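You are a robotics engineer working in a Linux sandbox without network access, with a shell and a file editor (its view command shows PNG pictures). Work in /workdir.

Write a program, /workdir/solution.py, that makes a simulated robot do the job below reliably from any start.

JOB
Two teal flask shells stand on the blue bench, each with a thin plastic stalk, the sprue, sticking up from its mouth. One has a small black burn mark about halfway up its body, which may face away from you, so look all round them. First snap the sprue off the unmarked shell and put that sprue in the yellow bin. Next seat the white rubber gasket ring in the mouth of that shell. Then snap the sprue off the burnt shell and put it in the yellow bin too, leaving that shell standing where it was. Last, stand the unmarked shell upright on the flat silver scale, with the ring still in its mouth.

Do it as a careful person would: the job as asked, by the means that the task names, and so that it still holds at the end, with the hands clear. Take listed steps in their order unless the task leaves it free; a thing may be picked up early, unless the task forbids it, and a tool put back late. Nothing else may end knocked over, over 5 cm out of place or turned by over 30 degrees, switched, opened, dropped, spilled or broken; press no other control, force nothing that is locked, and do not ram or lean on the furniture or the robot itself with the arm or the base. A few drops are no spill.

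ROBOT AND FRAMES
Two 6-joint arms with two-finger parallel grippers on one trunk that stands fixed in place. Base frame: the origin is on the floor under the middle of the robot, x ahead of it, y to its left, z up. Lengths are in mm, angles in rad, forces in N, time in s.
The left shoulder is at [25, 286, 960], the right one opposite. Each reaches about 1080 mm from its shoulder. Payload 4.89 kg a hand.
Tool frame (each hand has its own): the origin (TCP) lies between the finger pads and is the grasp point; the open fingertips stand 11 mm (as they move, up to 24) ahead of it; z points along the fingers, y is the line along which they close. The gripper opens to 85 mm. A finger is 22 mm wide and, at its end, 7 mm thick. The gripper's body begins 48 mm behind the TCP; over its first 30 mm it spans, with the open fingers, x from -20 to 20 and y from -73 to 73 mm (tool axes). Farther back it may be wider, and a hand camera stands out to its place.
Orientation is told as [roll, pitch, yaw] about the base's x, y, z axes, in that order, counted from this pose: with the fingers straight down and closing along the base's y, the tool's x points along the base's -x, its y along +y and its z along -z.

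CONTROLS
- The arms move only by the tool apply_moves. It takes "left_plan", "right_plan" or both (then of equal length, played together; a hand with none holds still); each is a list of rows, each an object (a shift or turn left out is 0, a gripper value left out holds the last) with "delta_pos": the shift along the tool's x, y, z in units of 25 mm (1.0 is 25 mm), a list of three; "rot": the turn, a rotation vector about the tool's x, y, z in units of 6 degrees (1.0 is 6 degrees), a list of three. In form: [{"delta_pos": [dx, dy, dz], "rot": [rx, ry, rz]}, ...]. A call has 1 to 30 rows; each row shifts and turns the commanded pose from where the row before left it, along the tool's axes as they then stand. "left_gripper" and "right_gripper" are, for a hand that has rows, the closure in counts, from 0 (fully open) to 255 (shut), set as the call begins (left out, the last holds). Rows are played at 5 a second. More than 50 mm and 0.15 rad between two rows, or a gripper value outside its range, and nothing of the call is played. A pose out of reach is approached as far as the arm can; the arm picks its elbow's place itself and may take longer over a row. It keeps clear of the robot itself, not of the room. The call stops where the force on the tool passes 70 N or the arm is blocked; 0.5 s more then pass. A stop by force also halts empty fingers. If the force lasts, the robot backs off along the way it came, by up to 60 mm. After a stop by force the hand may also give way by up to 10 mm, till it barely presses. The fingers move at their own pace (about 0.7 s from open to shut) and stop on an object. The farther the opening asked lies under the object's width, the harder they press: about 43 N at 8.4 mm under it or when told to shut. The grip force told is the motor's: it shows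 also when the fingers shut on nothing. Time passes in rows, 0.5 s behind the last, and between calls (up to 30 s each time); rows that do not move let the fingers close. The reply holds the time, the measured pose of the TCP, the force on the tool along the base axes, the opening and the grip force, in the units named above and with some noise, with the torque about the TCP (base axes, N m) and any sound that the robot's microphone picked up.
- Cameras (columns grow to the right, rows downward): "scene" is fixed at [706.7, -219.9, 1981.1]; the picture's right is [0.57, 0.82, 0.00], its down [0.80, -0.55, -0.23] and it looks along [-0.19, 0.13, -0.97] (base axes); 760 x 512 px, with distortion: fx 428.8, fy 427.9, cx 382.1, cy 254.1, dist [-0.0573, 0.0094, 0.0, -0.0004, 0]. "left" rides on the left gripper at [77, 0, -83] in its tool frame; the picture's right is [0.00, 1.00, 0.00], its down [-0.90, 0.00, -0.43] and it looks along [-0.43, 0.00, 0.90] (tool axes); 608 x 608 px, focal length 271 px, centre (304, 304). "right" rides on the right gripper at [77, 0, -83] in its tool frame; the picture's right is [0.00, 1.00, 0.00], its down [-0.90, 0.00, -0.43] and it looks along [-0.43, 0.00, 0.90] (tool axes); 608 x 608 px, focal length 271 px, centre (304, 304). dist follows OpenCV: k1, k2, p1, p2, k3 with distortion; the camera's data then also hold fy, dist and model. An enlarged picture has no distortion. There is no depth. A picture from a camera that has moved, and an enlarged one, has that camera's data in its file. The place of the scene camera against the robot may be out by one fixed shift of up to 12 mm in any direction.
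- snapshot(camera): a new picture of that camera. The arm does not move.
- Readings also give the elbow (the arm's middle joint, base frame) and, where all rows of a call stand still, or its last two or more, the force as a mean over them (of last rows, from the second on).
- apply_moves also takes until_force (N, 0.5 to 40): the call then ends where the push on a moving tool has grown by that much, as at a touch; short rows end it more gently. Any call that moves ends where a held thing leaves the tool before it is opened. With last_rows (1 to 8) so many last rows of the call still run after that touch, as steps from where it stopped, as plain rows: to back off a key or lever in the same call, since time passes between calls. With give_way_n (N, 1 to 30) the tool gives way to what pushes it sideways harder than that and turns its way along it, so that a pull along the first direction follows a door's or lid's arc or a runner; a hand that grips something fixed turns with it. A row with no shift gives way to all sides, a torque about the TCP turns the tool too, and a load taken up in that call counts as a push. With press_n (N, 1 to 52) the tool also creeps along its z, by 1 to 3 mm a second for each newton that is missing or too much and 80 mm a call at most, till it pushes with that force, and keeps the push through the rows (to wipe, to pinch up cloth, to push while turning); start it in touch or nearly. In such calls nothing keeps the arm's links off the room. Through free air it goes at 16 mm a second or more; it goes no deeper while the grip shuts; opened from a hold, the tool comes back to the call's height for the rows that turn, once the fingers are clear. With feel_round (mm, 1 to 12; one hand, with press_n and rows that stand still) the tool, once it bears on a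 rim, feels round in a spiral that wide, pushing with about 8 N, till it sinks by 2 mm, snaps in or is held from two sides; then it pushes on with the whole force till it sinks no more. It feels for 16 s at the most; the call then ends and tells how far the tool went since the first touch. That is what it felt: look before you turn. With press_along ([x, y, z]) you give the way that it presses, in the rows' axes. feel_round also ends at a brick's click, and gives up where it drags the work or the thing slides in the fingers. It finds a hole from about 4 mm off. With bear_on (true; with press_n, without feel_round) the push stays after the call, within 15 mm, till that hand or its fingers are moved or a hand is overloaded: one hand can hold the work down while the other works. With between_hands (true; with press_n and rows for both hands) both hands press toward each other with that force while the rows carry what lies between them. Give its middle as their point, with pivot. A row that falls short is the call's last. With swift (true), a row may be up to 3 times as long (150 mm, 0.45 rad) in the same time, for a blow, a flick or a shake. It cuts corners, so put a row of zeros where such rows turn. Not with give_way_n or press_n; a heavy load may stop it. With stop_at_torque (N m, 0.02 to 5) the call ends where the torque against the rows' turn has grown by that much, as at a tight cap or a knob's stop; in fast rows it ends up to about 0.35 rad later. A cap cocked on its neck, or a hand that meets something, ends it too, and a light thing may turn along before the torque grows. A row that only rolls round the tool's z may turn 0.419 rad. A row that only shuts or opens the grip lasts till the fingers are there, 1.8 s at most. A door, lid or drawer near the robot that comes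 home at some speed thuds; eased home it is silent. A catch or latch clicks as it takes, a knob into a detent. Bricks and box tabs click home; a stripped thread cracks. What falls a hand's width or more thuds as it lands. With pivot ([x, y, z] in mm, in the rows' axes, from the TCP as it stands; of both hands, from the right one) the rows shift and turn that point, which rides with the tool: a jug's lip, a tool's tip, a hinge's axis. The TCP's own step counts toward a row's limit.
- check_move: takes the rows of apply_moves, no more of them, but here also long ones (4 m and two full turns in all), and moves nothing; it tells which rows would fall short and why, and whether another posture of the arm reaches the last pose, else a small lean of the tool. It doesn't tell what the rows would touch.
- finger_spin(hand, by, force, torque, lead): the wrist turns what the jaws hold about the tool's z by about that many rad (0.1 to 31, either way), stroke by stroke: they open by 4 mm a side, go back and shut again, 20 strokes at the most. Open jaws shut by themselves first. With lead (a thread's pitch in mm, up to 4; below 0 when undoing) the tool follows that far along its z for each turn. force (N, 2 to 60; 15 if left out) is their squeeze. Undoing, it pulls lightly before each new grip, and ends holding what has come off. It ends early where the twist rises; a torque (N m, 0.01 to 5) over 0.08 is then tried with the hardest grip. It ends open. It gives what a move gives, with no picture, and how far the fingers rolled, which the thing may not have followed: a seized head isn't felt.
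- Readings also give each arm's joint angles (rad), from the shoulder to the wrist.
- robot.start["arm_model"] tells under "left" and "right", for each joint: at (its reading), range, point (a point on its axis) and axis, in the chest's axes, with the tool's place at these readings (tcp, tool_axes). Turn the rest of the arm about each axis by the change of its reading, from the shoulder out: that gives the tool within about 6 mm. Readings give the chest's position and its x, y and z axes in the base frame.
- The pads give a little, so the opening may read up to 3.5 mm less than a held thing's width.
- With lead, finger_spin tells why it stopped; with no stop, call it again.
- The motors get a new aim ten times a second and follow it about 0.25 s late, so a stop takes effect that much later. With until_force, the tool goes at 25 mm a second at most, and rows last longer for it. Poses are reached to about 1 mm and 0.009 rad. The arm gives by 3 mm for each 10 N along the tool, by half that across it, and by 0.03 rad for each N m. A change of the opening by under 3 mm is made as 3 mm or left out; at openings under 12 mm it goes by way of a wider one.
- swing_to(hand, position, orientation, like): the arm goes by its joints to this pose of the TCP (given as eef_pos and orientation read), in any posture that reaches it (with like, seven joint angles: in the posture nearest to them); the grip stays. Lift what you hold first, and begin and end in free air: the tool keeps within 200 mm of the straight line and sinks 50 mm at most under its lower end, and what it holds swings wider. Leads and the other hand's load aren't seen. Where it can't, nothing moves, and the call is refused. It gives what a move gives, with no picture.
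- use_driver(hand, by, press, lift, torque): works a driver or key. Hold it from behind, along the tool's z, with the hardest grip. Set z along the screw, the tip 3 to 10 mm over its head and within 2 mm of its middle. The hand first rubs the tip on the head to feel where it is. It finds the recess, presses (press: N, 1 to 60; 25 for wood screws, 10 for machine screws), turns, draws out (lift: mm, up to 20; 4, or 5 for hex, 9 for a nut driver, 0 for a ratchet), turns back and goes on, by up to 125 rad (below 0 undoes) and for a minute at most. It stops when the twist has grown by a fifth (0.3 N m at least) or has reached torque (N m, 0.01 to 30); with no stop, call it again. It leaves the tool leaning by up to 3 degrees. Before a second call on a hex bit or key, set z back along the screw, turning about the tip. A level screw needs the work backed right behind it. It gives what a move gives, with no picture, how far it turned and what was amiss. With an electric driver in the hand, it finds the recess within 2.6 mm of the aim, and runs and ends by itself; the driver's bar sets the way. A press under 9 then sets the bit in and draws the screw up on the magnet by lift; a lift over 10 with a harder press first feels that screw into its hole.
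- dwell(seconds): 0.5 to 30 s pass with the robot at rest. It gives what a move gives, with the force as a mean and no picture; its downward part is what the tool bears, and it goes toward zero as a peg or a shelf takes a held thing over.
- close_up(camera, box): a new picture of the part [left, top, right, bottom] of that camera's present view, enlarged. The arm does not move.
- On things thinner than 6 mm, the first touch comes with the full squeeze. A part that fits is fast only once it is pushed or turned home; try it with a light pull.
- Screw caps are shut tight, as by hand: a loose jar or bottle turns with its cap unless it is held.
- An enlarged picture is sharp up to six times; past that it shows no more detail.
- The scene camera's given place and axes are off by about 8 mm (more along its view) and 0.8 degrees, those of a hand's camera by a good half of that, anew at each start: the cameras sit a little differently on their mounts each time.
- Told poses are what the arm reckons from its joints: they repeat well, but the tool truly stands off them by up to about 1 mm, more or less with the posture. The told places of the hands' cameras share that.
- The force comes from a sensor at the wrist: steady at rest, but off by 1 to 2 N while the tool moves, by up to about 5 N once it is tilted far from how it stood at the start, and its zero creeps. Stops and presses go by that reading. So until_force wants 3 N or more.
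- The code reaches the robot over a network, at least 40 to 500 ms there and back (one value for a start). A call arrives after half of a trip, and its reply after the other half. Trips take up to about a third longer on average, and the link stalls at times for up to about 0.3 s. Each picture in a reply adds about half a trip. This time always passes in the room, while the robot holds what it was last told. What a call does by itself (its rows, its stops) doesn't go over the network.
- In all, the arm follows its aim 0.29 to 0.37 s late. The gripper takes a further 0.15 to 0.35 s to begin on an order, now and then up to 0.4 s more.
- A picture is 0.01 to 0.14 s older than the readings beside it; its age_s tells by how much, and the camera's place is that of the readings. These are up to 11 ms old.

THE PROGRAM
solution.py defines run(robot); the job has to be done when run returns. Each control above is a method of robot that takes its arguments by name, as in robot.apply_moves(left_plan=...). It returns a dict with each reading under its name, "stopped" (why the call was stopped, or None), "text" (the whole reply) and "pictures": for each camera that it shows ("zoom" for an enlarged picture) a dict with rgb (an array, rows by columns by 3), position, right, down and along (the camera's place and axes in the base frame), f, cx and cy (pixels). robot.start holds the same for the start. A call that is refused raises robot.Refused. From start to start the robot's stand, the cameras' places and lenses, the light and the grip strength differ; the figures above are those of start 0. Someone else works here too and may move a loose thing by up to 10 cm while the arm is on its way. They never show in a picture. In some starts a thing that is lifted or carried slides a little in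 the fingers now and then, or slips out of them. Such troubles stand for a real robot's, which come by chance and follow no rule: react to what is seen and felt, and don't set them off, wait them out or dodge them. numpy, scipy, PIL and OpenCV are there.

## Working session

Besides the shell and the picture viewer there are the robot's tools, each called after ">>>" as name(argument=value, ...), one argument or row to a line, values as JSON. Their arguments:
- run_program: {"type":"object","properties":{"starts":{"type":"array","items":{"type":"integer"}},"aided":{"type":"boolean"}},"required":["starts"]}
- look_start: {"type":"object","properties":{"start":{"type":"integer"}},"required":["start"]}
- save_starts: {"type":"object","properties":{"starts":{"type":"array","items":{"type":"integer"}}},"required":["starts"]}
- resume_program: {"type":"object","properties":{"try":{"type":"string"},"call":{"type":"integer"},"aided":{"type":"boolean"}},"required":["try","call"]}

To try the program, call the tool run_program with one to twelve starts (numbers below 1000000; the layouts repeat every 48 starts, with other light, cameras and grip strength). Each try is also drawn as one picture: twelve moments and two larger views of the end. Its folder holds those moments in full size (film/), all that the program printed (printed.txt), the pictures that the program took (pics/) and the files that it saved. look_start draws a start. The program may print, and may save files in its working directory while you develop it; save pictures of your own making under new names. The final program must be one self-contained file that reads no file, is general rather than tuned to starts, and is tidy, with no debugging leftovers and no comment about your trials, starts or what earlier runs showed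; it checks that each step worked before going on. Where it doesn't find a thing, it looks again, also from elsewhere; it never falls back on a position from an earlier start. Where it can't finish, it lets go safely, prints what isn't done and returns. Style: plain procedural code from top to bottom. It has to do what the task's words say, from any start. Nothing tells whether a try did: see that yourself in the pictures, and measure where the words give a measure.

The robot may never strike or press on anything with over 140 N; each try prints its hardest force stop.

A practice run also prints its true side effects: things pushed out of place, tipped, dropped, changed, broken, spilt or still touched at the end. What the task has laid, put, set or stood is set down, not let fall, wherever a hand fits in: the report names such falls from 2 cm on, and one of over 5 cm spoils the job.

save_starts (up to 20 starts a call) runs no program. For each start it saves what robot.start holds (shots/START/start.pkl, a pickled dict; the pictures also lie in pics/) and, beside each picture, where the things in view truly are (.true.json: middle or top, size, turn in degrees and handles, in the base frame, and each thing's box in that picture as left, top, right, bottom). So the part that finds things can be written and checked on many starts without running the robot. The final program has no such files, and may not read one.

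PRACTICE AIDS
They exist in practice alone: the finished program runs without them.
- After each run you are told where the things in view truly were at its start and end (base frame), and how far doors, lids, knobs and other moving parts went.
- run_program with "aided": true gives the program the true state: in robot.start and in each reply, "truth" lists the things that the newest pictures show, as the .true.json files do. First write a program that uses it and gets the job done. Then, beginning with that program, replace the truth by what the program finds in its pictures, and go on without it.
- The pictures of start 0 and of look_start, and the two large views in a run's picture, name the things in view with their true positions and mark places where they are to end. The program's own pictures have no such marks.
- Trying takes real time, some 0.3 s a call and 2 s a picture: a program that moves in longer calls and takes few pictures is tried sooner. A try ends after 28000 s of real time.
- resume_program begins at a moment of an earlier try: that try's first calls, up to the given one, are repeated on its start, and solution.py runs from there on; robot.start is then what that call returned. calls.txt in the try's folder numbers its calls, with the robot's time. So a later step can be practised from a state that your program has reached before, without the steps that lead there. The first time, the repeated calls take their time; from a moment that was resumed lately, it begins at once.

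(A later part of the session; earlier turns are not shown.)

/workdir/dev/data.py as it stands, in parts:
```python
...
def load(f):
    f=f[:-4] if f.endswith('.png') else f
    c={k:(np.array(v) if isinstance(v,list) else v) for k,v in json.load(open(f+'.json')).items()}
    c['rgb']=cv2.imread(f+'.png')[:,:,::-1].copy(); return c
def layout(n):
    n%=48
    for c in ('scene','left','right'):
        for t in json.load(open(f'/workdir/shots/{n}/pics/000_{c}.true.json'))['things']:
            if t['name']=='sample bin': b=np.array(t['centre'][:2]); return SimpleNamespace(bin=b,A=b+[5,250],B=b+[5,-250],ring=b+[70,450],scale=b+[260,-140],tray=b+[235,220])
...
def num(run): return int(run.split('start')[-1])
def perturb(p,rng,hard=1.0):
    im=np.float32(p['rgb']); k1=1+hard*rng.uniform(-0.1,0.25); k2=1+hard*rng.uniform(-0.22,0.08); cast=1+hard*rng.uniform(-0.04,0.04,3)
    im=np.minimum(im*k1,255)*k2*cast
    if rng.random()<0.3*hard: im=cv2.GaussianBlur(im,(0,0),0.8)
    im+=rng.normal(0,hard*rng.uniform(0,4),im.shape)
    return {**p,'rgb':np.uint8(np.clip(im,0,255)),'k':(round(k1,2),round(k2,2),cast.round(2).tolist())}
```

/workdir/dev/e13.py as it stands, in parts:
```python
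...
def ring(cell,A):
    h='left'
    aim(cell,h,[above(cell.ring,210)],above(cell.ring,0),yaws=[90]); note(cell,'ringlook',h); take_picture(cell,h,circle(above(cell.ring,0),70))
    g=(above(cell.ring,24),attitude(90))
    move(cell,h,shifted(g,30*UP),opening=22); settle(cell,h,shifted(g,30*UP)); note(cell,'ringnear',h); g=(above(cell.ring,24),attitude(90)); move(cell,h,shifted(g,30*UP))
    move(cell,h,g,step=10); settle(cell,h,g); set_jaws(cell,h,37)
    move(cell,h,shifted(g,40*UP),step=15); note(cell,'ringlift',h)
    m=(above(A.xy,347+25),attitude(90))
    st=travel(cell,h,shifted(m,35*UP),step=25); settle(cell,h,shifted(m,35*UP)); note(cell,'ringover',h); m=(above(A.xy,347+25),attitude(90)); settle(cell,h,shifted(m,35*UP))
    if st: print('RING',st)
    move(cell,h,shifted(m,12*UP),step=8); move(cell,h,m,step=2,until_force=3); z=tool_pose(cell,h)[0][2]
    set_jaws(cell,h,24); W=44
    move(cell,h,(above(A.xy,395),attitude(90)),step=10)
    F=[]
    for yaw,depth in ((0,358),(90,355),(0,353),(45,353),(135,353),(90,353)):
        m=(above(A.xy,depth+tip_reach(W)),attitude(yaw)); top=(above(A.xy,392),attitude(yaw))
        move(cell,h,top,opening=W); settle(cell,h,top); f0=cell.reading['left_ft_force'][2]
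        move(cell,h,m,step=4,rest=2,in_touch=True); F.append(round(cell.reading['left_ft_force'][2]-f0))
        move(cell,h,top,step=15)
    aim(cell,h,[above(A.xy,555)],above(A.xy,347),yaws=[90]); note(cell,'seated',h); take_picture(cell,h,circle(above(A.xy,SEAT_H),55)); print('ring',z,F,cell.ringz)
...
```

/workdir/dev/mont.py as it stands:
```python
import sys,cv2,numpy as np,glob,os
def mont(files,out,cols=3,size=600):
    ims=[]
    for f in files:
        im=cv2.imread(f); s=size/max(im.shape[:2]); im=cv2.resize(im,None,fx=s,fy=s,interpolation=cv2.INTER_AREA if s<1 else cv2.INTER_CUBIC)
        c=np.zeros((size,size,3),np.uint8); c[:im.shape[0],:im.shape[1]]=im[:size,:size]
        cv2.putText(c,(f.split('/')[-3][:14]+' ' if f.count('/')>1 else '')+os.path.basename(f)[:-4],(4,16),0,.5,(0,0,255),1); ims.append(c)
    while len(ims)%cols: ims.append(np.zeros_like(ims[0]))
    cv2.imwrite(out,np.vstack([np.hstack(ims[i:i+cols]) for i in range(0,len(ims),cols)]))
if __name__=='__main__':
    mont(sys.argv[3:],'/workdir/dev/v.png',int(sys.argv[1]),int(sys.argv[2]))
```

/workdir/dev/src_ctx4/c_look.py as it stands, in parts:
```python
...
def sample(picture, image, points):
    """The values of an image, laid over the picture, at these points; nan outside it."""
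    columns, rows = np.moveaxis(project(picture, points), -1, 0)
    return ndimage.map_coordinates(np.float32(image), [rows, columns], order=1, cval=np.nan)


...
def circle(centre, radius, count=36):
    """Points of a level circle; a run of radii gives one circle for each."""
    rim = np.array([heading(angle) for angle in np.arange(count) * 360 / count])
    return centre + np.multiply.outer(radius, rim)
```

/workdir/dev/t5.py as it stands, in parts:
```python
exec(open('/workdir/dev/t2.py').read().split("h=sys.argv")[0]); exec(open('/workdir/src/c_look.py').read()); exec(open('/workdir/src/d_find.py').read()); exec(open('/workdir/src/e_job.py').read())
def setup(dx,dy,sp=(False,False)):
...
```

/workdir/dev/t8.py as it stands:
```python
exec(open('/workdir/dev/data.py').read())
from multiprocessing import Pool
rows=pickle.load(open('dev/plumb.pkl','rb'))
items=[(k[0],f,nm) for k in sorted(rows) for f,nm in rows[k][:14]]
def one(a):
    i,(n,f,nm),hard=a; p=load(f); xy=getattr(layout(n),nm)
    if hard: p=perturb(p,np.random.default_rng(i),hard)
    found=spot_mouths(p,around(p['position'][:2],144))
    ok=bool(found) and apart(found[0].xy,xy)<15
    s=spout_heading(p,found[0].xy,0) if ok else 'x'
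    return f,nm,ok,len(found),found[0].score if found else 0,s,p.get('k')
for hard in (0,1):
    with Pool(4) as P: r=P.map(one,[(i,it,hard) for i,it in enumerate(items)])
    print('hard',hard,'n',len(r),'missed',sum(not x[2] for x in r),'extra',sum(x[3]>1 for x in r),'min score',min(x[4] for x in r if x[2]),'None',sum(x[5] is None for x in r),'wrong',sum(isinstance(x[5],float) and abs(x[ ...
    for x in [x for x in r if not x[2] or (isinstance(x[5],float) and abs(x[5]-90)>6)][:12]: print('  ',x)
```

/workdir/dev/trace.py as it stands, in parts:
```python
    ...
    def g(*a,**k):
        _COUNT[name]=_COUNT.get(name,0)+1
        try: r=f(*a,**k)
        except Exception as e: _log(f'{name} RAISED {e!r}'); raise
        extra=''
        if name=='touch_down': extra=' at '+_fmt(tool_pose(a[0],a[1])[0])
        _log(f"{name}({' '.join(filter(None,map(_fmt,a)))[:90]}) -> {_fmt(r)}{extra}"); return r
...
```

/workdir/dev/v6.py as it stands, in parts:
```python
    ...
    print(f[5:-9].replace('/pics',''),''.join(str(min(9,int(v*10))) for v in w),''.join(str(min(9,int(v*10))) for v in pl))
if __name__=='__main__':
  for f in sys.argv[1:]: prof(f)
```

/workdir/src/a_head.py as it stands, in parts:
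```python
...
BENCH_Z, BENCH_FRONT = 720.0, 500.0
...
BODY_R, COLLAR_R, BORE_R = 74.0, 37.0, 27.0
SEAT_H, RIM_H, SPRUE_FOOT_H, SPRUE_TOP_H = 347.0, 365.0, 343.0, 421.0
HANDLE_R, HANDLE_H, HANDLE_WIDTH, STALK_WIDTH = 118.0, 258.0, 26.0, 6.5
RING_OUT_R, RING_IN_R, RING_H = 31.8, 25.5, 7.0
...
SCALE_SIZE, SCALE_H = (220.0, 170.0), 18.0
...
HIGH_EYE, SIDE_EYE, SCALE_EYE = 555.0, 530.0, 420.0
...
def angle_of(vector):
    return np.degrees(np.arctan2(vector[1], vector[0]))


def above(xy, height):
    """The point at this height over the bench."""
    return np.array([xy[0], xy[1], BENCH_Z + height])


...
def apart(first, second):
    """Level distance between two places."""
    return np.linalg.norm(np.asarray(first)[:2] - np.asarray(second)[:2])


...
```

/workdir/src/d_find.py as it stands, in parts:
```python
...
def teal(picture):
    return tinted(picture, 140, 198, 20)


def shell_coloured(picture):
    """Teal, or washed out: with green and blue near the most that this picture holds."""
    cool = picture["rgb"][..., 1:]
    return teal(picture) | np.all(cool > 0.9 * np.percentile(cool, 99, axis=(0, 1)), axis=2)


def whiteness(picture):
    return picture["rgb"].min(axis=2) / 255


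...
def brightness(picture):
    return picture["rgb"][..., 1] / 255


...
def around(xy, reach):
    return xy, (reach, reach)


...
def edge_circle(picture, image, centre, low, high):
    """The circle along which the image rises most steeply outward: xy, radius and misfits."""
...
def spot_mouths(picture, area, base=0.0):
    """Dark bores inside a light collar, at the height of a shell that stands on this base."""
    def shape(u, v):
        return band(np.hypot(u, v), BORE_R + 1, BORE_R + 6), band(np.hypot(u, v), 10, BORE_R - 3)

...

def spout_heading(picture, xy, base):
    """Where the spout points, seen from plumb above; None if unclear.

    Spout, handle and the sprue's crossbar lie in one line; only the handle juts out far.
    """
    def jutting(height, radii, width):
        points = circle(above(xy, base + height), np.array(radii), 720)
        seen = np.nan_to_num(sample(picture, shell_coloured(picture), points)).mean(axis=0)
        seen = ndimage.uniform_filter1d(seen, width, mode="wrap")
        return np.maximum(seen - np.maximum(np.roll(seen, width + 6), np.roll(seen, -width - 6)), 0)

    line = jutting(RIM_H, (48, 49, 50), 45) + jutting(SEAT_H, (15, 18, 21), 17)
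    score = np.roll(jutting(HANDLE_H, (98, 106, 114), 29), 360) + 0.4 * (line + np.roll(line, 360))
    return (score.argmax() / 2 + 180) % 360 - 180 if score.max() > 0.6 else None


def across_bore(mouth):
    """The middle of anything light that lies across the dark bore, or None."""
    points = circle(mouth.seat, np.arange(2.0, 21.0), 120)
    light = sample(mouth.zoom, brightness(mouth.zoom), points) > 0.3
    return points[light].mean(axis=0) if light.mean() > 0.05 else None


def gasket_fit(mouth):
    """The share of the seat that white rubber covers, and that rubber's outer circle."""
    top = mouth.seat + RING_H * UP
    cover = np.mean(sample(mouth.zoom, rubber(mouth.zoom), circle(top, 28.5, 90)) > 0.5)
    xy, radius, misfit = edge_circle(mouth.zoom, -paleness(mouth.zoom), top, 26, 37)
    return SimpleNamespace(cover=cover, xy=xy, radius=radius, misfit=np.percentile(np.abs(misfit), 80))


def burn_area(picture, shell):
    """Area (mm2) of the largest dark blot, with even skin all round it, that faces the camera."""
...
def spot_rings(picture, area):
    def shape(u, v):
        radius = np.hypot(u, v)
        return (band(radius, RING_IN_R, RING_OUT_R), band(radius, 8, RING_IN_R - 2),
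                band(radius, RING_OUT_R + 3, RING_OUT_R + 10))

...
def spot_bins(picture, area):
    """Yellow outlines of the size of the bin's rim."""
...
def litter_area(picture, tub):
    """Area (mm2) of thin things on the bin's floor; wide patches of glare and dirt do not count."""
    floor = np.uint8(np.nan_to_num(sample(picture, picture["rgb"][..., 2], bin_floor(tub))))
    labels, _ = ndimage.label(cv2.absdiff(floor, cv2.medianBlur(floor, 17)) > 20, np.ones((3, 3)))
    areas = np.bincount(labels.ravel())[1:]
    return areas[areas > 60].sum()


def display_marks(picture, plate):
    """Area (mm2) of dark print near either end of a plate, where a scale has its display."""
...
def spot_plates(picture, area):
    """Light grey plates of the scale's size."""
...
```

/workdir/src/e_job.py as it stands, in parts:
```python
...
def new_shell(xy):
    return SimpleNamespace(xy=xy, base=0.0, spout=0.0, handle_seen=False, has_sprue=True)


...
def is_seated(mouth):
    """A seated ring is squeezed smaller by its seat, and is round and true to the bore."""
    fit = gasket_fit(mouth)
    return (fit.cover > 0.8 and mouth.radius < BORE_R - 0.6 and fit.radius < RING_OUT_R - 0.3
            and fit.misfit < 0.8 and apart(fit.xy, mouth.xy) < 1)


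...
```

```bash
cd /workdir && cat > dev/t10.py <<'E'
exec(open('/workdir/dev/data.py').read())
import warnings; warnings.simplefilter('ignore')
from multiprocessing import Pool
rows=pickle.load(open('dev/plumb.pkl','rb'))
items=[(k[0],f,nm) for k in sorted(rows) for f,nm in rows[k][:12] if '021_start11' not in f]
def ridge(picture,image,xy,height,radii,inner,outer,cap=0.25):
    rays=circle(above(xy,height),np.array(radii,float),360)
    side=np.roll(circle(0,1.0,360),-90,axis=0)
    def strip(offsets): return np.mean([sample(picture,image,rays+o*side) for o in offsets],axis=0)
    mid=strip(inner)
    c=np.minimum(mid-strip(outer),mid-strip(-np.array(outer)))
    return np.nansum(np.clip(c,-cap,cap)/cap,axis=0)/(np.isfinite(c).sum(0)+1)
def one(a):
    i,(n,f,nm),hard=a; p=load(f); xy=getattr(layout(n),nm)
    if hard: p=perturb(p,np.random.default_rng(i),hard)
    found=spot_mouths(p,around(p['position'][:2],60))
    if not found: return None
    xy=found[0].xy; C=p['rgb'][...,1:].min(axis=2)/255; S=shell_coloured(p); T=teal(p)
    R=range(80,115,4)
    hs=[ridge(p,S,xy,HANDLE_H,R,(-9,-4,4,9),(17,20),1),ridge(p,C,xy,HANDLE_H,R,(-9,-4,4,9),(17,20),0.15),ridge(p,p['rgb'][...,2]/255,xy,HANDLE_H,R,(-9,-4,4,9),(17,20),0.15)]
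    hs.append(hs[0]+hs[1]); hs.append(ridge(p,C+0.2*S,xy,HANDLE_H,R,(-9,-4,4,9),(17,20),0.3))
    ang=np.arange(360); near=np.abs(ang-270)<15; opp=np.abs(ang-90)<15
    return f,nm,[(h[near].max(),h[~near].max(),h[opp].max(),ang[h.argmax()]) for h in hs]
for hard in (0,1):
    with Pool(2) as P: r=[x for x in P.map(one,[(i,it,hard) for i,it in enumerate(items)]) if x]
    A=np.array([x[2] for x in r])
    for v in range(A.shape[1]):
        a=A[:,v]; m=a[:,0]-a[:,1]
        print(hard,'V',v,'true',np.percentile(a[:,0],[0,1,10,50]),'false',np.percentile(a[:,1],[50,99,100]),'margin',np.percentile(m,[0,1,10]),'opp',np.percentile(a[:,0]-a[:,2],[0,1,10]),'ang',np.percentile(a[:,3],[0,1,99,100]))
E
time python3 dev/t10.py
```

```text
0 V 0 true [0.3  0.35 0.75 0.9 ] false [0.14 0.33 0.49] margin [0.04 0.17 0.52] opp [0.17 0.24 0.55] ang [267.  267.7 272.  274. ]
0 V 1 true [0.3  0.44 0.75 0.9 ] false [0.27 0.71 0.82] margin [0.08 0.16 0.34] opp [0.08 0.19 0.42] ang [266. 266. 273. 274.]
0 V 2 true [0.25 0.41 0.68 0.9 ] false [0.65 0.89 0.9 ] margin [-0.44 -0.3  -0.01] opp [-0.22 -0.    0.35] ang [103. 124. 273. 274.]
0 V 3 true [0.6  0.78 1.47 1.79] false [0.34 0.88 1.18] margin [0.31 0.47 0.97] opp [0.62 0.76 1.12] ang [266. 267. 272. 273.]
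0 V 4 true [0.3  0.41 0.8  0.9 ] false [0.21 0.55 0.67] margin [0.15 0.23 0.48] opp [0.23 0.34 0.54] ang [266.  266.  272.3 273. ]
1 V 0 true [0.28 0.3  0.4  0.89] false [0.16 0.55 0.62] margin [-0.13  0.1   0.25] opp [0.17 0.2  0.31] ang [211.  267.  272.3 354. ]
1 V 1 true [0.29 0.34 0.49 0.89] false [0.26 0.69 0.79] margin [-0.01  0.04  0.25] opp [0.11 0.21 0.42] ang [237. 266. 273. 273.]
1 V 2 true [0.   0.09 0.41 0.82] false [0.65 0.9  0.9 ] margin [-0.78 -0.62 -0.27] opp [-0.73 -0.39  0.19] ang [103. 124. 273. 273.]
1 V 3 true [0.59 0.65 0.85 1.76] false [0.33 1.04 1.28] margin [-0.13  0.26  0.58] opp [0.48 0.64 0.9 ] ang [211. 267. 273. 273.]
1 V 4 true [0.3  0.34 0.47 0.9 ] false [0.2  0.6  0.67] margin [-0.05  0.1   0.29] opp [0.23 0.29 0.46] ang [211. 266. 273. 273.]
real	0m52.663s
user	1m40.688s
sys	0m3.021s
```

```bash
cd /workdir && python3 - <<'E'
s=open('src/d_find.py').read()
old=s[s.index('def spout_heading'):s.index('def across_bore')]
new='''def spout_heading(picture, xy, base):
    """Where the spout points: away from the handle and along the sprue's crossbar; None if unclear."""
    image = picture["rgb"][..., 1:].min(axis=2) / 255 + 0.2 * shell_coloured(picture)
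    across = np.roll(circle(0.0, 1.0, 720), 180, axis=0)

    def light_spoke(height, radii, width):
        rays = circle(above(xy, base + height), radii, 720)
        inner, left, right = [np.mean([sample(picture, image, rays + offset * across) for offset in offsets], axis=0)
                              for offsets in (np.linspace(-0.35, 0.35, 4) * width,
                                              (width / 2 + 4, width / 2 + 7), (-width / 2 - 4, -width / 2 - 7))]
        contrast = np.clip((inner - np.maximum(left, right)) / 0.3, -1, 1)
        return np.nansum(contrast, axis=0) / (np.isfinite(contrast).sum(axis=0) + 1)

    handle = np.roll(light_spoke(HANDLE_H, np.arange(BODY_R + 6, HANDLE_R - 3, 4), HANDLE_WIDTH), 360)
    crossbar = light_spoke(SEAT_H, np.arange(12.0, 22.0, 3), 4.0)
    best = ndimage.gaussian_filter1d(handle + (crossbar + np.roll(crossbar, 360)) / 2, 4, mode="wrap").argmax()
    return (best / 2 + 180) % 360 - 180 if handle[best] > 0.25 else None


'''
open('src/d_find.py','w').write(s.replace(old,new))
s=open('dev/t8.py').read()
s=s.replace("for f,nm in rows[k][:14]]","for f,nm in rows[k][:14] if '021_start11' not in f]").replace("    for x in [x","    print(np.percentile([x[5] for x in r if isinstance(x[5],float)],[0,1,10,50,90,99,100]))\n    for x in [x")
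open('dev/t8.py','w').write(s)
E
time python3 dev/t8.py
```

```text
hard 0 n 388 missed 0 extra 0 min score 0.38303283 None 1 wrong 0
[88.  88.  89.  90.  90.5 92.  93.5]
hard 1 n 388 missed 0 extra 1 min score 0.36687925 None 3 wrong 0
[88.   88.   88.7  89.5  90.5  91.58 93.5 ]
real	0m58.661s
user	1m50.195s
sys	0m3.670s
```

```bash
cd /workdir && cat > dev/t11.py <<'E'
exec(open('/workdir/dev/data.py').read()); exec(open('/workdir/src/e_job.py').read())
import warnings,collections; warnings.simplefilter('ignore')
from multiprocessing import Pool
def classify(pattern):
    items=collections.defaultdict(list)
    for run in sorted(sum([glob.glob('runs/'+p) for p in pattern],[])):
        L=layout(num(run))
        for j in sorted(glob.glob(run+'/pics/*.json')):
            if 'true' in j or 'scene' in j or '/000_' in j: continue
            c=json.load(open(j)); pos=np.array(c['position']); h=pos[2]-BENCH_Z; z='zoom' in j; f=j[:-5]
            if abs(h-HIGH_EYE)<25:
                if apart(pos,L.bin)<40: items['litter' if z else 'bin'].append((f,L.bin))
                for xy in (L.A,L.B):
                    if z and apart(pos,xy)<25: items['mouth'].append((f,xy,0))
                if z and apart(pos,L.scale)<25: items['mouth'].append((f,L.scale,SCALE_H))
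                if not z and apart(pos,L.ring)<60: items['ring'].append((f,L.ring))
            if abs(h-SIDE_EYE)<8 and z:
                for nm,xy in (('A',L.A),('B',L.B)):
                    d=np.array(c['along']); t=above(xy,180)-pos
                    if min(abs(apart(pos,xy)-r) for r in (280,230,180))<8 and abs((angle_of(pos[:2]-xy))%90-45)<3: items['burn'].append((f,xy,nm))
            if abs(h-SCALE_EYE)<10 and apart(pos,L.scale)<70 and not z: items['scale'].append((f,L.scale))
            if h<260 and apart(pos,L.ring)<130: items['ringzoom' if z else 'ringnear'].append((f,L.ring))
    return items
def t_bin(p,xy):
    r=spot_bins(p,around(xy,335)); return (apart(r[0].xy,xy),r[0].misfit) if r else (99,99)
def t_litter(p,xy): return (litter_area(p,SimpleNamespace(xy=xy,yaw=90)),)
def t_ring(p,xy):
    r=spot_rings(p,around(xy,335)); return (apart(r[0].xy,xy),r[0].score,r[1].score if len(r)>1 else 0) if r else (99,0,0)
def t_ringnear(p,xy):
    r=spot_rings(p,around(xy,55)); return (apart(r[0].xy,xy),r[0].score) if r else (99,0)
def t_ringzoom(p,xy):
    r=spot_rings(p,around(xy,55))
    if not r: return (99,99,99)
    c,rad,_=edge_circle(p,-whiteness(p),above(r[0].xy,RING_H-2),28.5,36); return (*(c-xy),rad)
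def t_scale(p,xy):
    r=spot_plates(p,around(xy,335))
    r=[x for x in r if apart(x.xy,xy)<30]
    return (apart(r[0].xy,xy),r[0].score,display_marks(p,r[0])) if r else (99,0,0)
def t_burn(p,xy,nm): return (burn_area(p,new_shell(xy)),)
def t_mouth(p,xy,base):
    xy0=xy; f=spot_mouths(p,around(xy,20),base)
    if f: xy=f[0].xy
    xy, _, _ = edge_circle(p, np.minimum(brightness(p), 0.3), above(xy, base + SEAT_H), 16, 38)
    xy, radius, _ = edge_circle(p, brightness(p), above(xy, base + SEAT_H), 21, 30)
    m=SimpleNamespace(xy=xy, radius=radius, zoom=p, seat=above(xy, base + SEAT_H)); g=gasket_fit(m)
    return (*(xy-xy0),radius,across_bore(m) is not None,g.cover,g.radius,g.misfit,apart(g.xy,xy),is_seated(m))
def one(a):
    kind,i,it=a; p=load(it[0]); fn=globals()['t_'+kind]; out=[fn(p,*it[1:])]; ks=[]
    for s in range(2):
        q=perturb(p,np.random.default_rng(i*10+s)); out.append(fn(q,*it[1:])); ks.append(q['k'][:2])
    return it,np.array(out,float),ks
if __name__=='__main__':
    items=classify(sys.argv[1].split(',')); print({k:len(v) for k,v in items.items()})
    for kind in sys.argv[2:]:
        with Pool(2) as P: r=P.map(one,[(kind,i,it) for i,it in enumerate(items[kind])])
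        pickle.dump(r,open(f'dev/res_{kind}.pkl','wb'))
        a=np.array([x[1] for x in r]); print(kind)
        for nm,b in (('plain',a[:,0]),('pert',a[:,1:].reshape(-1,a.shape[2]))): print('  ',nm,np.percentile(b,[0,2,50,98,100],axis=0).T.round(2).tolist())
E
time python3 dev/t11.py '021*,02[5-9]*,030*,036*,050*' bin litter ring ringnear ringzoom scale
```

```text
{'mouth': 399, 'burn': 364, 'bin': 134, 'ringnear': 93, 'ringzoom': 43, 'scale': 30, 'litter': 108, 'ring': 12}
bin
   plain [[0.56, 0.56, 4.91, 11.86, 13.09], [0.5, 0.5, 4.89, 8.5, 17.5]]
   pert [[0.35, 0.56, 4.88, 12.27, 13.63], [0.5, 0.86, 5.0, 8.5, 17.5]]
litter
   plain [[0.0, 0.0, 1051.0, 2545.9, 2736.0]]
   pert [[0.0, 0.0, 1080.0, 2430.0, 2818.0]]
ring
   plain [[1.12, 1.12, 6.66, 80.02, 99.0], [0.0, 0.12, 0.66, 0.71, 0.72], [0.0, 0.0, 0.0, 0.0, 0.0]]
   pert [[1.12, 1.12, 6.66, 99.0, 99.0], [0.0, 0.0, 0.57, 0.7, 0.72], [0.0, 0.0, 0.0, 0.0, 0.0]]
ringnear
   plain [[0.71, 1.12, 28.22, 99.0, 99.0], [0.0, 0.0, 0.3, 0.7, 0.71]]
   pert [[0.71, 1.12, 31.97, 99.0, 99.0], [0.0, 0.0, 0.25, 0.7, 0.72]]
ringzoom
   plain [[-48.68, -18.73, -1.93, 13.54, 38.43], [-7.03, -5.11, 1.14, 11.32, 15.47], [29.84, 30.5, 32.03, 33.1, 33.1]]
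   pert [[-48.66, -23.71, -1.93, 17.66, 38.43], [-7.04, -5.43, 1.13, 12.02, 15.48], [29.84, 30.39, 32.05, 33.11, 33.12]]
scale
   plain [[0.0, 1.21, 4.68, 9.83, 10.47], [0.21, 0.22, 0.28, 0.36, 0.36], [236.75, 257.2, 376.38, 557.34, 599.25]]
   pert [[0.0, 0.38, 4.68, 10.27, 11.84], [0.2, 0.2, 0.28, 0.36, 0.37], [152.0, 171.22, 348.5, 519.64, 597.0]]
real	1m41.078s
user	3m1.531s
sys	0m4.944s
```

```bash
cd /workdir && python3 - <<'E'
import pickle,numpy as np,collections
np.set_printoptions(suppress=True,precision=2,linewidth=200)
r=pickle.load(open('dev/res_litter.pkl','rb')); d=collections.defaultdict(list)
for it,a,k in r: d[it[0].split('/')[1]].append(a[:,0].astype(int).tolist())
for k,v in d.items(): print(k[4:],' '.join('/'.join(map(str,x)) for x in v))
for kind in ('ring','ringnear','ringzoom'):
    r=pickle.load(open(f'dev/res_{kind}.pkl','rb'))
    bad=[(it[0],a.round(1).tolist(),k) for it,a,k in r if np.abs(a[1:,0]-a[0,0]).max()>(2 if kind!='ringzoom' else .5) and (kind=='ringzoom' or a[0,0]<20)]
    print(kind,len(r),len(bad)); [print('  ',b) for b in bad[:6]]
E
time python3 dev/t11.py '02[5-9]*,030*,036*,050*' mouth burn
```

```text
start20 0/0/61 1280/1283/1195
start21 0/0/0 739/684/724
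start22 0/0/0 0/0/0
start23 62/0/62 1673/1526/1518
start28 0/0/0 1474/1464/1516
start22 0/0/0 0/0/0
start24 0/0/0 0/0/0 0/0/0 0/0/0 0/0/0 0/0/0 0/0/0
start25 0/0/77 0/0/69
start22 0/0/0 0/0/0 0/0/0 0/0/0 1105/1060/1198
start25 61/79/0 0/0/0 0/88/66
start20 0/0/0 1474/1530/1318 1331/1386/1248 2638/2804/2818
start22 0/0/0 1271/1339/1263 1294/1370/1314 2026/2268/2005
start24 0/0/0 1199/1075/1391 1227/1288/1208 2206/2152/2245
start26 0/0/0 1199/1295/1100 1304/1357/1258 1840/1807/1767
start27 0/0/0 1250/1216/1424 1309/1137/1141 2086/2195/2244
start29 0/0/0 1022/1086/1151 1041/1018/1102 1917/1812/1943
start30 0/0/0 688/658/708
start31 0/62/0 1529/1347/1713 1513/1371/1610 2576/2125/2326
start32 0/0/0 1300/1134/1254 1333/1255/1526 2263/2238/2175
start33 0/0/0 1188/1198/1151 1299/1293/1290 2113/2173/2014
start30 0/0/0 778/668/752 1038/1313/1085 1352/1283/1647
start34 0/0/0 1326/1242/1266
start35 0/0/0 1061/1069/938 971/893/740 1829/1930/1820
start36 0/0/0 1260/1254/1211 1293/1478/1291 2117/1855/1938
start37 178/158/192 1666/1754/1743 1441/1308/1408 2736/2745/2588
start38 0/0/61 1336/1510/1429 1308/1160/1254 2358/2154/2436
start39 0/0/0 1219/975/1422 1403/1385/1318 1990/1847/1841
start40 0/0/0 977/994/1038 925/811/939 1890/1842/1720
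start41 0/0/0 1408/1388/1406 1355/1233/1442 2361/2416/2120
start42 0/0/0 1464/1409/1340 1484/1339/1572 2238/1924/1818
start44 0/0/0 1401/1207/1410 1490/1537/1507
ring 12 0
ringnear 93 0
ringzoom 43 0
{'mouth': 331, 'ringnear': 72, 'burn': 300, 'bin': 120, 'ringzoom': 33, 'scale': 24, 'litter': 108, 'ring': 12}
mouth
   plain [[-8.01, -6.97, -0.55, 6.68, 9.65], [-9.54, -7.05, 0.19, 8.28, 22.9], [24.01, 24.82, 26.71, 28.11, 28.66], [0.0, 0.0, 1.0, 1.0, 1.0], [0.0, 0.0, 0.0, 1.0, 1.0], [27.34, 27.69, 29.8, 33.23, 34.55], [0.08, 0.12, 1.74, 4.05, 7.77], [0.02, 0.05, 0.3, 2.31, 3.63], [0.0, 0.0, 0.0, 1.0, 1.0]]
   pert [[-8.52, -7.18, -0.47, 6.67, 11.53], [-9.55, -7.13, 0.2, 8.41, 22.9], [21.93, 24.76, 26.7, 28.11, 28.7], [0.0, 0.0, 1.0, 1.0, 1.0], [0.0, 0.0, 0.0, 1.0, 1.0], [27.37, 27.69, 29.63, 33.36, 36.46], [0.09, 0.13, 1.96, 4.54, 8.07], [0.01, 0.06, 0.37, 2.24, 3.69], [0.0, 0.0, 0.0, 1.0, 1.0]]
burn
   plain [[0.0, 0.0, 0.0, 65.0, 68.0]]
   pert [[0.0, 0.0, 0.0, 64.0, 68.0]]
real	0m56.850s
user	1m46.499s
sys	0m3.442s
```

```bash
cd /workdir && cat > dev/t12.py <<'E'
import pickle,numpy as np,collections
np.set_printoptions(suppress=True,precision=2,linewidth=200)
r=pickle.load(open('dev/res_mouth.pkl','rb'))
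a=np.array([x[1] for x in r])
dxy=np.linalg.norm(a[:,1:,:2]-a[:,:1,:2],axis=2); print('dxy',np.percentile(dxy,[50,90,99,100]),'dr',np.percentile(a[:,1:,2]-a[:,:1,2],[0,1,50,99,100]))
print('across flips',(a[:,1:,3]!=a[:,:1,3]).sum(),'seated flips',(a[:,1:,8]!=a[:,:1,8]).sum(),'of',2*int(a[:,0,8].sum()),'cover jumps',(np.abs(a[:,1:,4]-a[:,:1,4])>0.14).sum())
for (it,x,k),d in zip(r,dxy):
    for s in (1,2):
        if d[s-1]>1 or x[s,3]!=x[0,3] or x[s,8]!=x[0,8] or (abs(x[s,4]-x[0,4])>0.14 and not x[0,3]): print(it[0][5:],k[s-1],x[0],x[s])
bare=(a[:,0,3]==0)&(a[:,0,4]<0.5); print('bare cover',np.sort(a[bare][:,:,4].ravel())[-10:], 'sprue-in cover',np.percentile(a[a[:,0,3]==1][:,:,4],[50,90,99]))
r=pickle.load(open('dev/res_burn.pkl','rb')); d=collections.defaultdict(lambda: np.zeros(3))
for it,x,k in r: key=it[0].split('/')[1],it[2]; d[key]=np.maximum(d[key],x[:,0])
print('A',sorted(int(v.max()) for k,v in d.items() if k[1]=='A')[-5:],'B',sorted(int(v.min()) for k,v in d.items() if k[1]=='B')[:8])
E
python3 dev/t12.py
```

```text
dxy [ 0.01  0.03  4.14 18.58] dr [-5.97 -0.49 -0.    0.07  2.9 ]
across flips 10 seated flips 17 of 136 cover jumps 12
026_start11/pics/010_zoom (1.17, 0.96) [ 0.21 -6.02 27.64  1.    0.   30.52  1.17  2.36  0.  ] [-7.41 -7.64 24.96  1.    0.   29.98  3.89  3.06  0.  ]
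026_start13/pics/247_zoom (1.15, 0.99) [-5.55  2.07 25.12  0.    0.83 29.8   0.41  0.1   1.  ] [-5.54  2.07 25.11  1.    0.77 29.8   0.47  0.1   0.  ]
026_start13/pics/247_zoom (1.06, 0.89) [-5.55  2.07 25.12  0.    0.83 29.8   0.41  0.1   1.  ] [-5.55  2.06 25.11  0.    0.48 29.79  0.43  0.11  0.  ]
026_start17/pics/203_zoom (1.04, 0.84) [-0.9  -2.15 25.55  0.    1.   30.43  0.26  0.39  1.  ] [-0.9  -2.16 25.55  0.    0.67 30.42  0.28  0.39  0.  ]
026_start17/pics/229_zoom (0.95, 0.95) [-3.44 -2.52 25.23  1.    1.   30.28  0.6   0.43  1.  ] [-3.44 -2.49 25.24  0.    0.88 30.27  0.71  0.49  1.  ]
026_start19/pics/165_zoom (1.0, 0.88) [-2.54 -1.81 26.27  0.    0.98 31.51  0.29  0.03  0.  ] [-2.56 -1.82 26.28  0.    0.96 31.48  0.28  0.02  1.  ]
026_start19/pics/236_zoom (1.23, 0.91) [ 5.52 -4.61 25.    0.    1.   29.93  0.22  0.15  1.  ] [ 5.52 -4.62 25.    1.    0.88 29.92  0.26  0.19  1.  ]
028_start24/pics/010_zoom (1.15, 1.06) [-0.89 -4.13 26.7   1.    0.   29.05  1.28  2.56  0.  ] [ 4.33 -7.15 25.77  1.    0.   27.93  5.66  0.78  0.  ]
030_start20/pics/137_zoom (0.93, 0.95) [-1.28 -4.7  25.97  0.    1.   31.2   0.79  0.36  1.  ] [-1.25 -4.71 25.97  0.    1.   31.27  0.81  0.28  0.  ]
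030_start20/pics/137_zoom (1.25, 0.81) [-1.28 -4.7  25.97  0.    1.   31.2   0.79  0.36  1.  ] [-1.28 -3.47 25.23  0.    1.   31.29  0.78  0.97  1.  ]
030_start20/pics/165_zoom (1.16, 1.0) [ 0.53  1.25 24.92  0.    0.82 29.79  0.24  0.16  1.  ] [ 0.53  1.26 24.92  0.    0.8  29.8   0.28  0.19  0.  ]
030_start24/pics/034_zoom (1.03, 1.08) [-2.58 -3.09 27.91  1.    0.   30.38  2.12  0.14  0.  ] [-8.52 14.51 21.93  1.    0.17 33.52  4.3   2.1   0.  ]
030_start24/pics/244_zoom (0.95, 0.83) [ 6.35  0.03 26.53  1.    1.   31.8   0.18  0.15  0.  ] [ 6.35  0.02 26.53  0.    1.   31.79  0.2   0.14  0.  ]
030_start26/pics/243_zoom (1.07, 0.85) [-0.44 -5.9  24.96  1.    1.   29.57  0.21  0.08  1.  ] [-0.44 -5.9  24.95  0.    1.   29.56  0.22  0.09  1.  ]
030_start27/pics/010_zoom (1.08, 1.06) [-1.07  5.47 27.46  1.    0.   29.66  4.03  0.6   0.  ] [11.53  7.86 26.18  1.    0.   28.53  3.48  1.51  0.  ]
030_start27/pics/227_zoom (1.02, 0.98) [-1.79  3.22 25.4   1.    1.   30.42  0.47  0.35  1.  ] [-1.78  3.23 25.39  1.    0.44 30.44  0.44  0.35  0.  ]
030_start29/pics/298_zoom (1.01, 0.9) [-1.26  1.35 25.14  1.    1.   30.    0.2   0.11  1.  ] [-1.25  1.35 25.14  0.    1.   30.    0.21  0.13  1.  ]
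030_start29/pics/298_zoom (0.94, 0.79) [-1.26  1.35 25.14  1.    1.   30.    0.2   0.11  1.  ] [-1.25  1.36 25.13  0.    1.   29.99  0.21  0.11  1.  ]
030_start31/pics/236_zoom (1.05, 0.84) [-0.44  0.97 26.3   1.    1.   31.38  0.18  0.12  1.  ] [-0.44  0.97 26.3   0.    0.98 31.36  0.26  0.1   1.  ]
030_start32/pics/236_zoom (1.0, 1.06) [ 3.95 -4.73 25.43  1.    1.   30.06  0.17  0.05  1.  ] [ 0.08 -0.19 25.84  1.    0.28 34.04  4.81  1.89  0.  ]
030_start33/pics/169_zoom (0.98, 0.92) [ 2.24  3.63 24.01  0.    0.57 28.75  0.31  0.24  0.  ] [ 2.24  3.63 24.02  0.    0.71 28.76  0.25  0.22  0.  ]
036_start34/pics/030_zoom (1.11, 1.0) [ 2.71 -3.58 27.73  1.    0.   30.27  2.05  0.13  0.  ] [ 5.73  3.71 25.02  1.    0.03 29.98  4.07  0.84  0.  ]
036_start35/pics/169_zoom (1.15, 1.06) [-2.75  8.19 26.16  0.    1.   31.49  0.13  0.34  1.  ] [-2.76  8.15 26.13  0.    1.   31.5   0.13  0.3   0.  ]
036_start35/pics/249_zoom (1.24, 0.99) [ 5.22  5.13 26.2   0.    1.   31.45  0.12  0.25  1.  ] [ 5.24  5.13 26.18  1.    0.9  31.45  0.16  0.26  1.  ]
036_start36/pics/170_zoom (0.96, 1.03) [ 2.34  2.02 25.49  0.    1.   30.33  0.3   0.23  1.  ] [ 2.33  2.02 25.49  0.    0.58 30.32  0.31  0.22  0.  ]
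036_start37/pics/227_zoom (0.97, 0.83) [ 3.36  2.48 25.84  0.    1.   31.11  0.13  0.23  1.  ] [ 3.36  2.48 25.84  0.    0.81 31.1   0.15  0.24  1.  ]
036_start37/pics/253_zoom (1.2, 0.94) [ 0.06 -3.83 26.12  0.    1.   31.62  0.29  0.17  0.  ] [ 0.05 -3.81 26.08  1.    1.   31.62  0.25  0.15  0.  ]
036_start38/pics/250_zoom (1.19, 1.05) [ 0.7  -4.54 25.14  1.    1.   30.54  0.3   0.12  1.  ] [-0.49 -1.16 28.04  1.    0.69 30.53  0.32  3.69  0.  ]
050_start40/pics/036_zoom (1.07, 0.97) [-5.75 -3.25 25.97  1.    0.   30.15  3.2   3.63  0.  ] [-4.62  1.62 26.48  1.    0.   28.36  2.07  0.83  0.  ]
050_start40/pics/141_zoom (0.92, 0.91) [-2.83  1.28 24.31  0.    0.91 30.05  0.67  0.44  1.  ] [-2.82  1.28 24.32  0.    0.77 30.04  0.7   0.38  0.  ]
050_start40/pics/172_zoom (1.08, 0.79) [-1.26 -1.97 25.43  0.    0.81 30.54  0.24  0.02  1.  ] [-1.26 -1.97 25.43  0.    0.7  30.54  0.29  0.04  0.  ]
050_start40/pics/223_zoom (0.93, 0.86) [ 3.15 -1.29 24.95  0.    0.87 30.    0.13  0.22  1.  ] [ 3.16 -1.29 24.96  0.    0.52 29.99  0.16  0.25  0.  ]
050_start42/pics/141_zoom (1.09, 0.8) [-7.28 -2.17 24.34  0.    1.   30.24  0.48  0.77  1.  ] [-7.29 -2.17 24.33  0.    1.   30.22  0.82  0.74  0.  ]
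050_start42/pics/257_zoom (1.21, 0.9) [ 0.12 12.78 26.4   1.    1.   31.29  0.3   0.3   0.  ] [ 0.16 12.77 26.34  1.    1.   31.32  0.29  0.3   1.  ]
050_start42/pics/257_zoom (1.18, 1.02) [ 0.12 12.78 26.4   1.    1.   31.29  0.3   0.3   0.  ] [ 0.15 12.77 26.36  1.    1.   31.31  0.27  0.29  1.  ]
bare cover [0. 0. 0. 0. 0. 0. 0. 0. 0. 0.] sprue-in cover [0.   0.96 1.  ]
A [0, 4, 5, 8, 54] B [47, 51, 51, 52, 53, 54, 54, 54]
```

```bash
cd /workdir && python3 dev/mont.py 4 380 runs/030_start24/pics/034_zoom.png runs/030_start27/pics/010_zoom.png runs/036_start34/pics/030_zoom.png runs/050_start40/pics/036_zoom.png runs/030_start32/pics/236_zoom.png runs/036_start38/pics/250_zoom.png runs/026_start13/pics/247_zoom.png runs/030_start27/pics/227_zoom.png runs/050_start40/pics/172_zoom.png runs/030_start33/pics/169_zoom.png runs/030_start20/pics/137_zoom.png runs/050_start42/pics/141_zoom.png
```

```text
(no output)
```

View /workdir/dev/v.png

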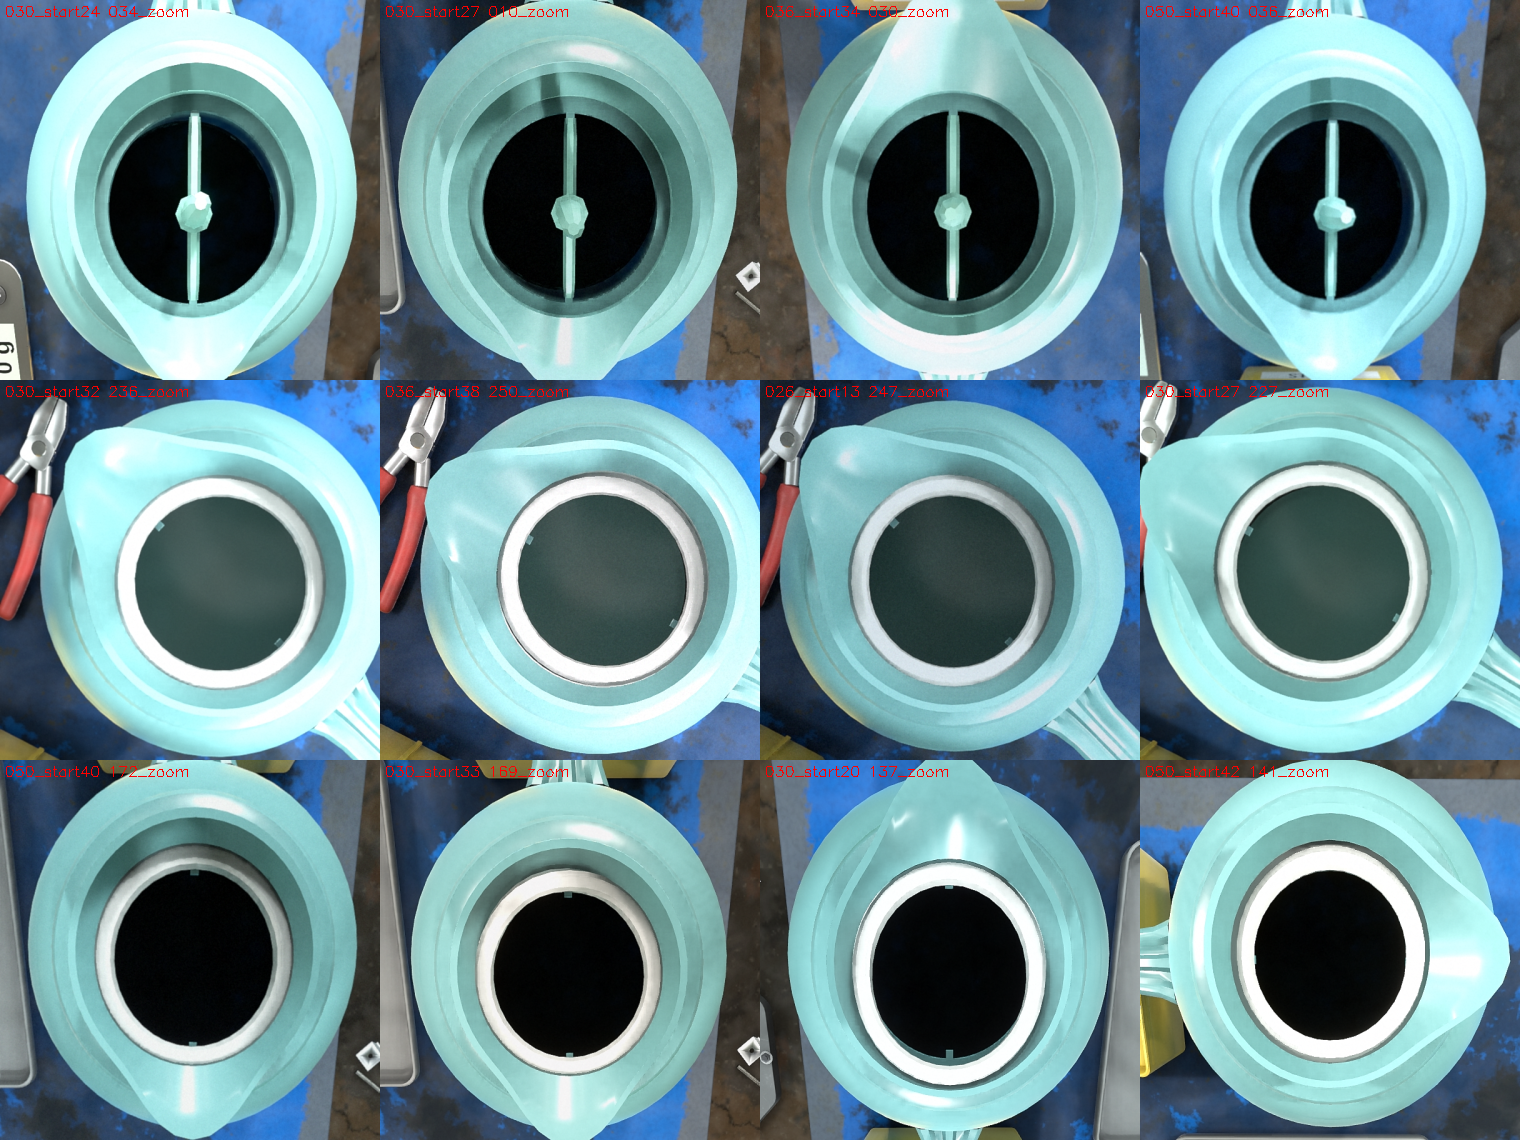

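```bash
cd /workdir && for r in runs/030_* runs/036_* runs/050_*; do grep -B1 "is_seated" $r/log.txt | grep -v '^--' | paste - - | sed -E 's/.*gasket_fit\(\{xy=\[([-0-9.]+), ([-0-9.]+)\] radius=([0-9.]+)\}\) -> \{cover=([0-9.]+) xy=\[([-0-9.]+), ([-0-9.]+)\] radius=([0-9.]+) misfit=([0-9.]+)\}.*-> (\w+)/\1 \2 \3 \4 \5 \6 \7 \8 \9/' | awk -v r=${r#runs/} '$4>0.3{printf "%s rin=%s cov=%s rout=%s mis=%s off=%.1f %s\n", r,$3,$4,$7,$8,sqrt(($1-$5)^2+($2-$6)^2),$9}'; done > dev/seated.txt; grep -c True dev/seated.txt; python3 - <<'E'
import re,numpy as np
np.set_printoptions(suppress=True,precision=2)
L=[l.split() for l in open('/workdir/dev/seated.txt')]
T=np.array([[float(x.split('=')[1]) for x in l[1:6]] for l in L if l[-1]=='True'])
print(np.percentile(T,[0,5,50,95,100],axis=0))
for l in L:
    if l[-1]!='True': print(*l)
E
```

```text
59
[[24.43  0.82 30.25  0.1   0.  ]
 [25.36  0.96 30.5   0.13  0.1 ]
 [25.58  1.   30.66  0.2   0.2 ]
 [25.93  1.   30.9   0.49  0.4 ]
 [26.01  1.   31.02  0.67  0.7 ]]
030_start20 rin=26.56 cov=1.00 rout=31.98 mis=0.84 off=0.4 False
030_start22 rin=25.68 cov=1.00 rout=31.72 mis=1.12 off=0.7 False
030_start24 rin=27.08 cov=1.00 rout=32.73 mis=0.43 off=0.4 False
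030_start26 rin=27.69 cov=1.00 rout=33.33 mis=0.08 off=0.3 False
030_start27 rin=26.50 cov=1.00 rout=32.16 mis=0.26 off=0.5 False
030_start29 rin=26.82 cov=1.00 rout=32.93 mis=0.51 off=0.2 False
030_start31 rin=26.37 cov=1.00 rout=32.10 mis=0.46 off=0.2 False
030_start32 rin=27.44 cov=1.00 rout=33.15 mis=0.08 off=0.3 False
030_start33 rin=25.70 cov=1.00 rout=31.62 mis=0.35 off=0.4 False
036_start30 rin=27.32 cov=1.00 rout=32.91 mis=0.14 off=0.4 False
036_start34 rin=25.89 cov=1.00 rout=31.61 mis=0.41 off=0.4 False
036_start35 rin=26.95 cov=1.00 rout=32.41 mis=0.51 off=0.4 False
036_start36 rin=27.02 cov=1.00 rout=33.20 mis=0.17 off=0.3 False
036_start37 rin=27.53 cov=1.00 rout=33.26 mis=0.20 off=0.3 False
036_start38 rin=27.07 cov=1.00 rout=32.66 mis=0.17 off=0.1 False
050_start39 rin=26.24 cov=1.00 rout=31.77 mis=0.76 off=0.3 False
050_start44 rin=27.52 cov=1.00 rout=33.15 mis=0.12 off=0.2 False
```

```bash
cd /workdir && cat > dev/t13.py <<'E'
import sys; sys.argv=['x']
exec(open('/workdir/dev/t11.py').read().split("if __name__")[0])
def one(a):
    i,(f,xy0,base)=a; p0=load(f); out=[]
    m=spot_mouths(p0,around(xy0,70),base)
    xy1=m[0].xy if m else xy0
    for s in range(3):
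        p=perturb(p0,np.random.default_rng(i*10+s)) if s else p0
        seat=above(xy1,base+SEAT_H); B=brightness(p)
        floor=np.nanpercentile(sample(p,B,circle(seat,np.arange(2.0,21.0),60)),30)
        xy,_,_=edge_circle(p,np.minimum(B,floor+0.25),seat,16,38)
        xy,r,_=edge_circle(p,B,above(xy,base+SEAT_H),21,30); seat=above(xy,base+SEAT_H)
        across=np.mean(sample(p,B,circle(seat,np.arange(2.0,21.0),120))>floor+0.25)
        red,green,_=np.float32(cv2.split(p['rgb'])); P=(red+1)/(green+1)
        ring=sample(p,P,circle(seat,r+2.5,90)); funnel=sample(p,P,circle(seat,r*np.array([1.33,1.4]),90))
        out.append((*(xy-xy1),r,floor,across,*np.nanpercentile(ring,[10,50,85]),*np.nanpercentile(funnel,[25,50]),bool(m)))
    return f,np.array(out)
items=classify(['02[5-9]*','030*','036*','050*'])['mouth']
with Pool(2) as P: r=P.map(one,list(enumerate(items)))
pickle.dump(r,open('dev/res13.pkl','wb'))
E
python3 dev/t13.py; python3 - <<'E'
import pickle,numpy as np
np.set_printoptions(suppress=True,precision=2,linewidth=200)
r=pickle.load(open('/workdir/dev/res13.pkl','rb')); a=np.array([x[1] for x in r])
print('nofind',(a[:,0,10]==0).sum(),'dxy',np.percentile(np.linalg.norm(a[:,1:,:2]-a[:,:1,:2],axis=2),[50,99,100]),'dr',np.percentile(a[:,1:,2]-a[:,:1,2],[0,1,99,100]))
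print('across',np.histogram(a[:,:,4],[0,.001,.01,.03,.05,.1,.15,.2,.3,1])[0])
ring=a[:,0,6]>0.86
for nm,b in (('ring',a[ring]),('bare',a[~ring])):
  for t,c in (('plain',b[:,0]),('pert',b[:,1:].reshape(-1,11))):
    print(nm,t,len(c),'p10',np.percentile(c[:,5],[0,2,50]),'p85',np.percentile(c[:,7],[50,98,100]),'funnel',np.percentile(c[:,8],[0,50,100]),'p10-f',np.percentile(c[:,5]-c[:,8],[0,2,50]),'p85-f',np.percentile(c[:,7]-c[:,8],[50,98,100]))
for (f,x) in r:
    if np.linalg.norm(x[1:,:2]-x[:1,:2],axis=1).max()>.7 or (0.005<x[:,4].max() and x[:,4].min()<0.1): print(f,x[:,:5].round(2).tolist())
E
```

```text
nofind 0 dxy [0.01 0.29 1.23] dr [-0.76 -0.16  0.03  0.07]
across [531   3   0   0   0   0   1  32 426]
ring plain 101 p10 [0.73 0.93 1.  ] p85 [1.   1.06 1.07] funnel [0.63 0.69 0.76] p10-f [-0.02  0.25  0.3 ] p85-f [0.31 0.35 0.35]
ring pert 202 p10 [0.75 0.89 0.99] p85 [1.   1.09 1.12] funnel [0.59 0.69 0.8 ] p10-f [-0.01  0.24  0.29] p85-f [0.32 0.37 0.38]
bare plain 230 p10 [0.55 0.59 0.65] p85 [0.69 0.74 0.98] funnel [0.58 0.67 0.73] p10-f [-0.07 -0.05 -0.02] p85-f [0.02 0.07 0.35]
bare pert 460 p10 [0.54 0.57 0.64] p85 [0.69 0.76 1.04] funnel [0.55 0.66 0.79] p10-f [-0.12 -0.06 -0.03] p85-f [0.03 0.08 0.38]
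runs/030_start20/pics/137_zoom [[0.71, -0.71, 25.98, 0.02, 0.0], [0.72, 0.52, 25.24, 0.01, 0.0], [0.72, 0.52, 25.24, 0.02, 0.0]]
runs/030_start27/pics/128_zoom [[0.28, 0.46, 26.96, 0.01, 0.0], [0.65, 1.08, 26.43, 0.01, 0.0], [0.65, 1.08, 26.43, 0.01, 0.0]]
runs/036_start38/pics/140_zoom [[0.38, 0.69, 26.47, 0.01, 0.0], [0.38, 0.69, 26.47, 0.01, 0.0], [0.04, -0.26, 25.7, 0.01, 0.0]]
```

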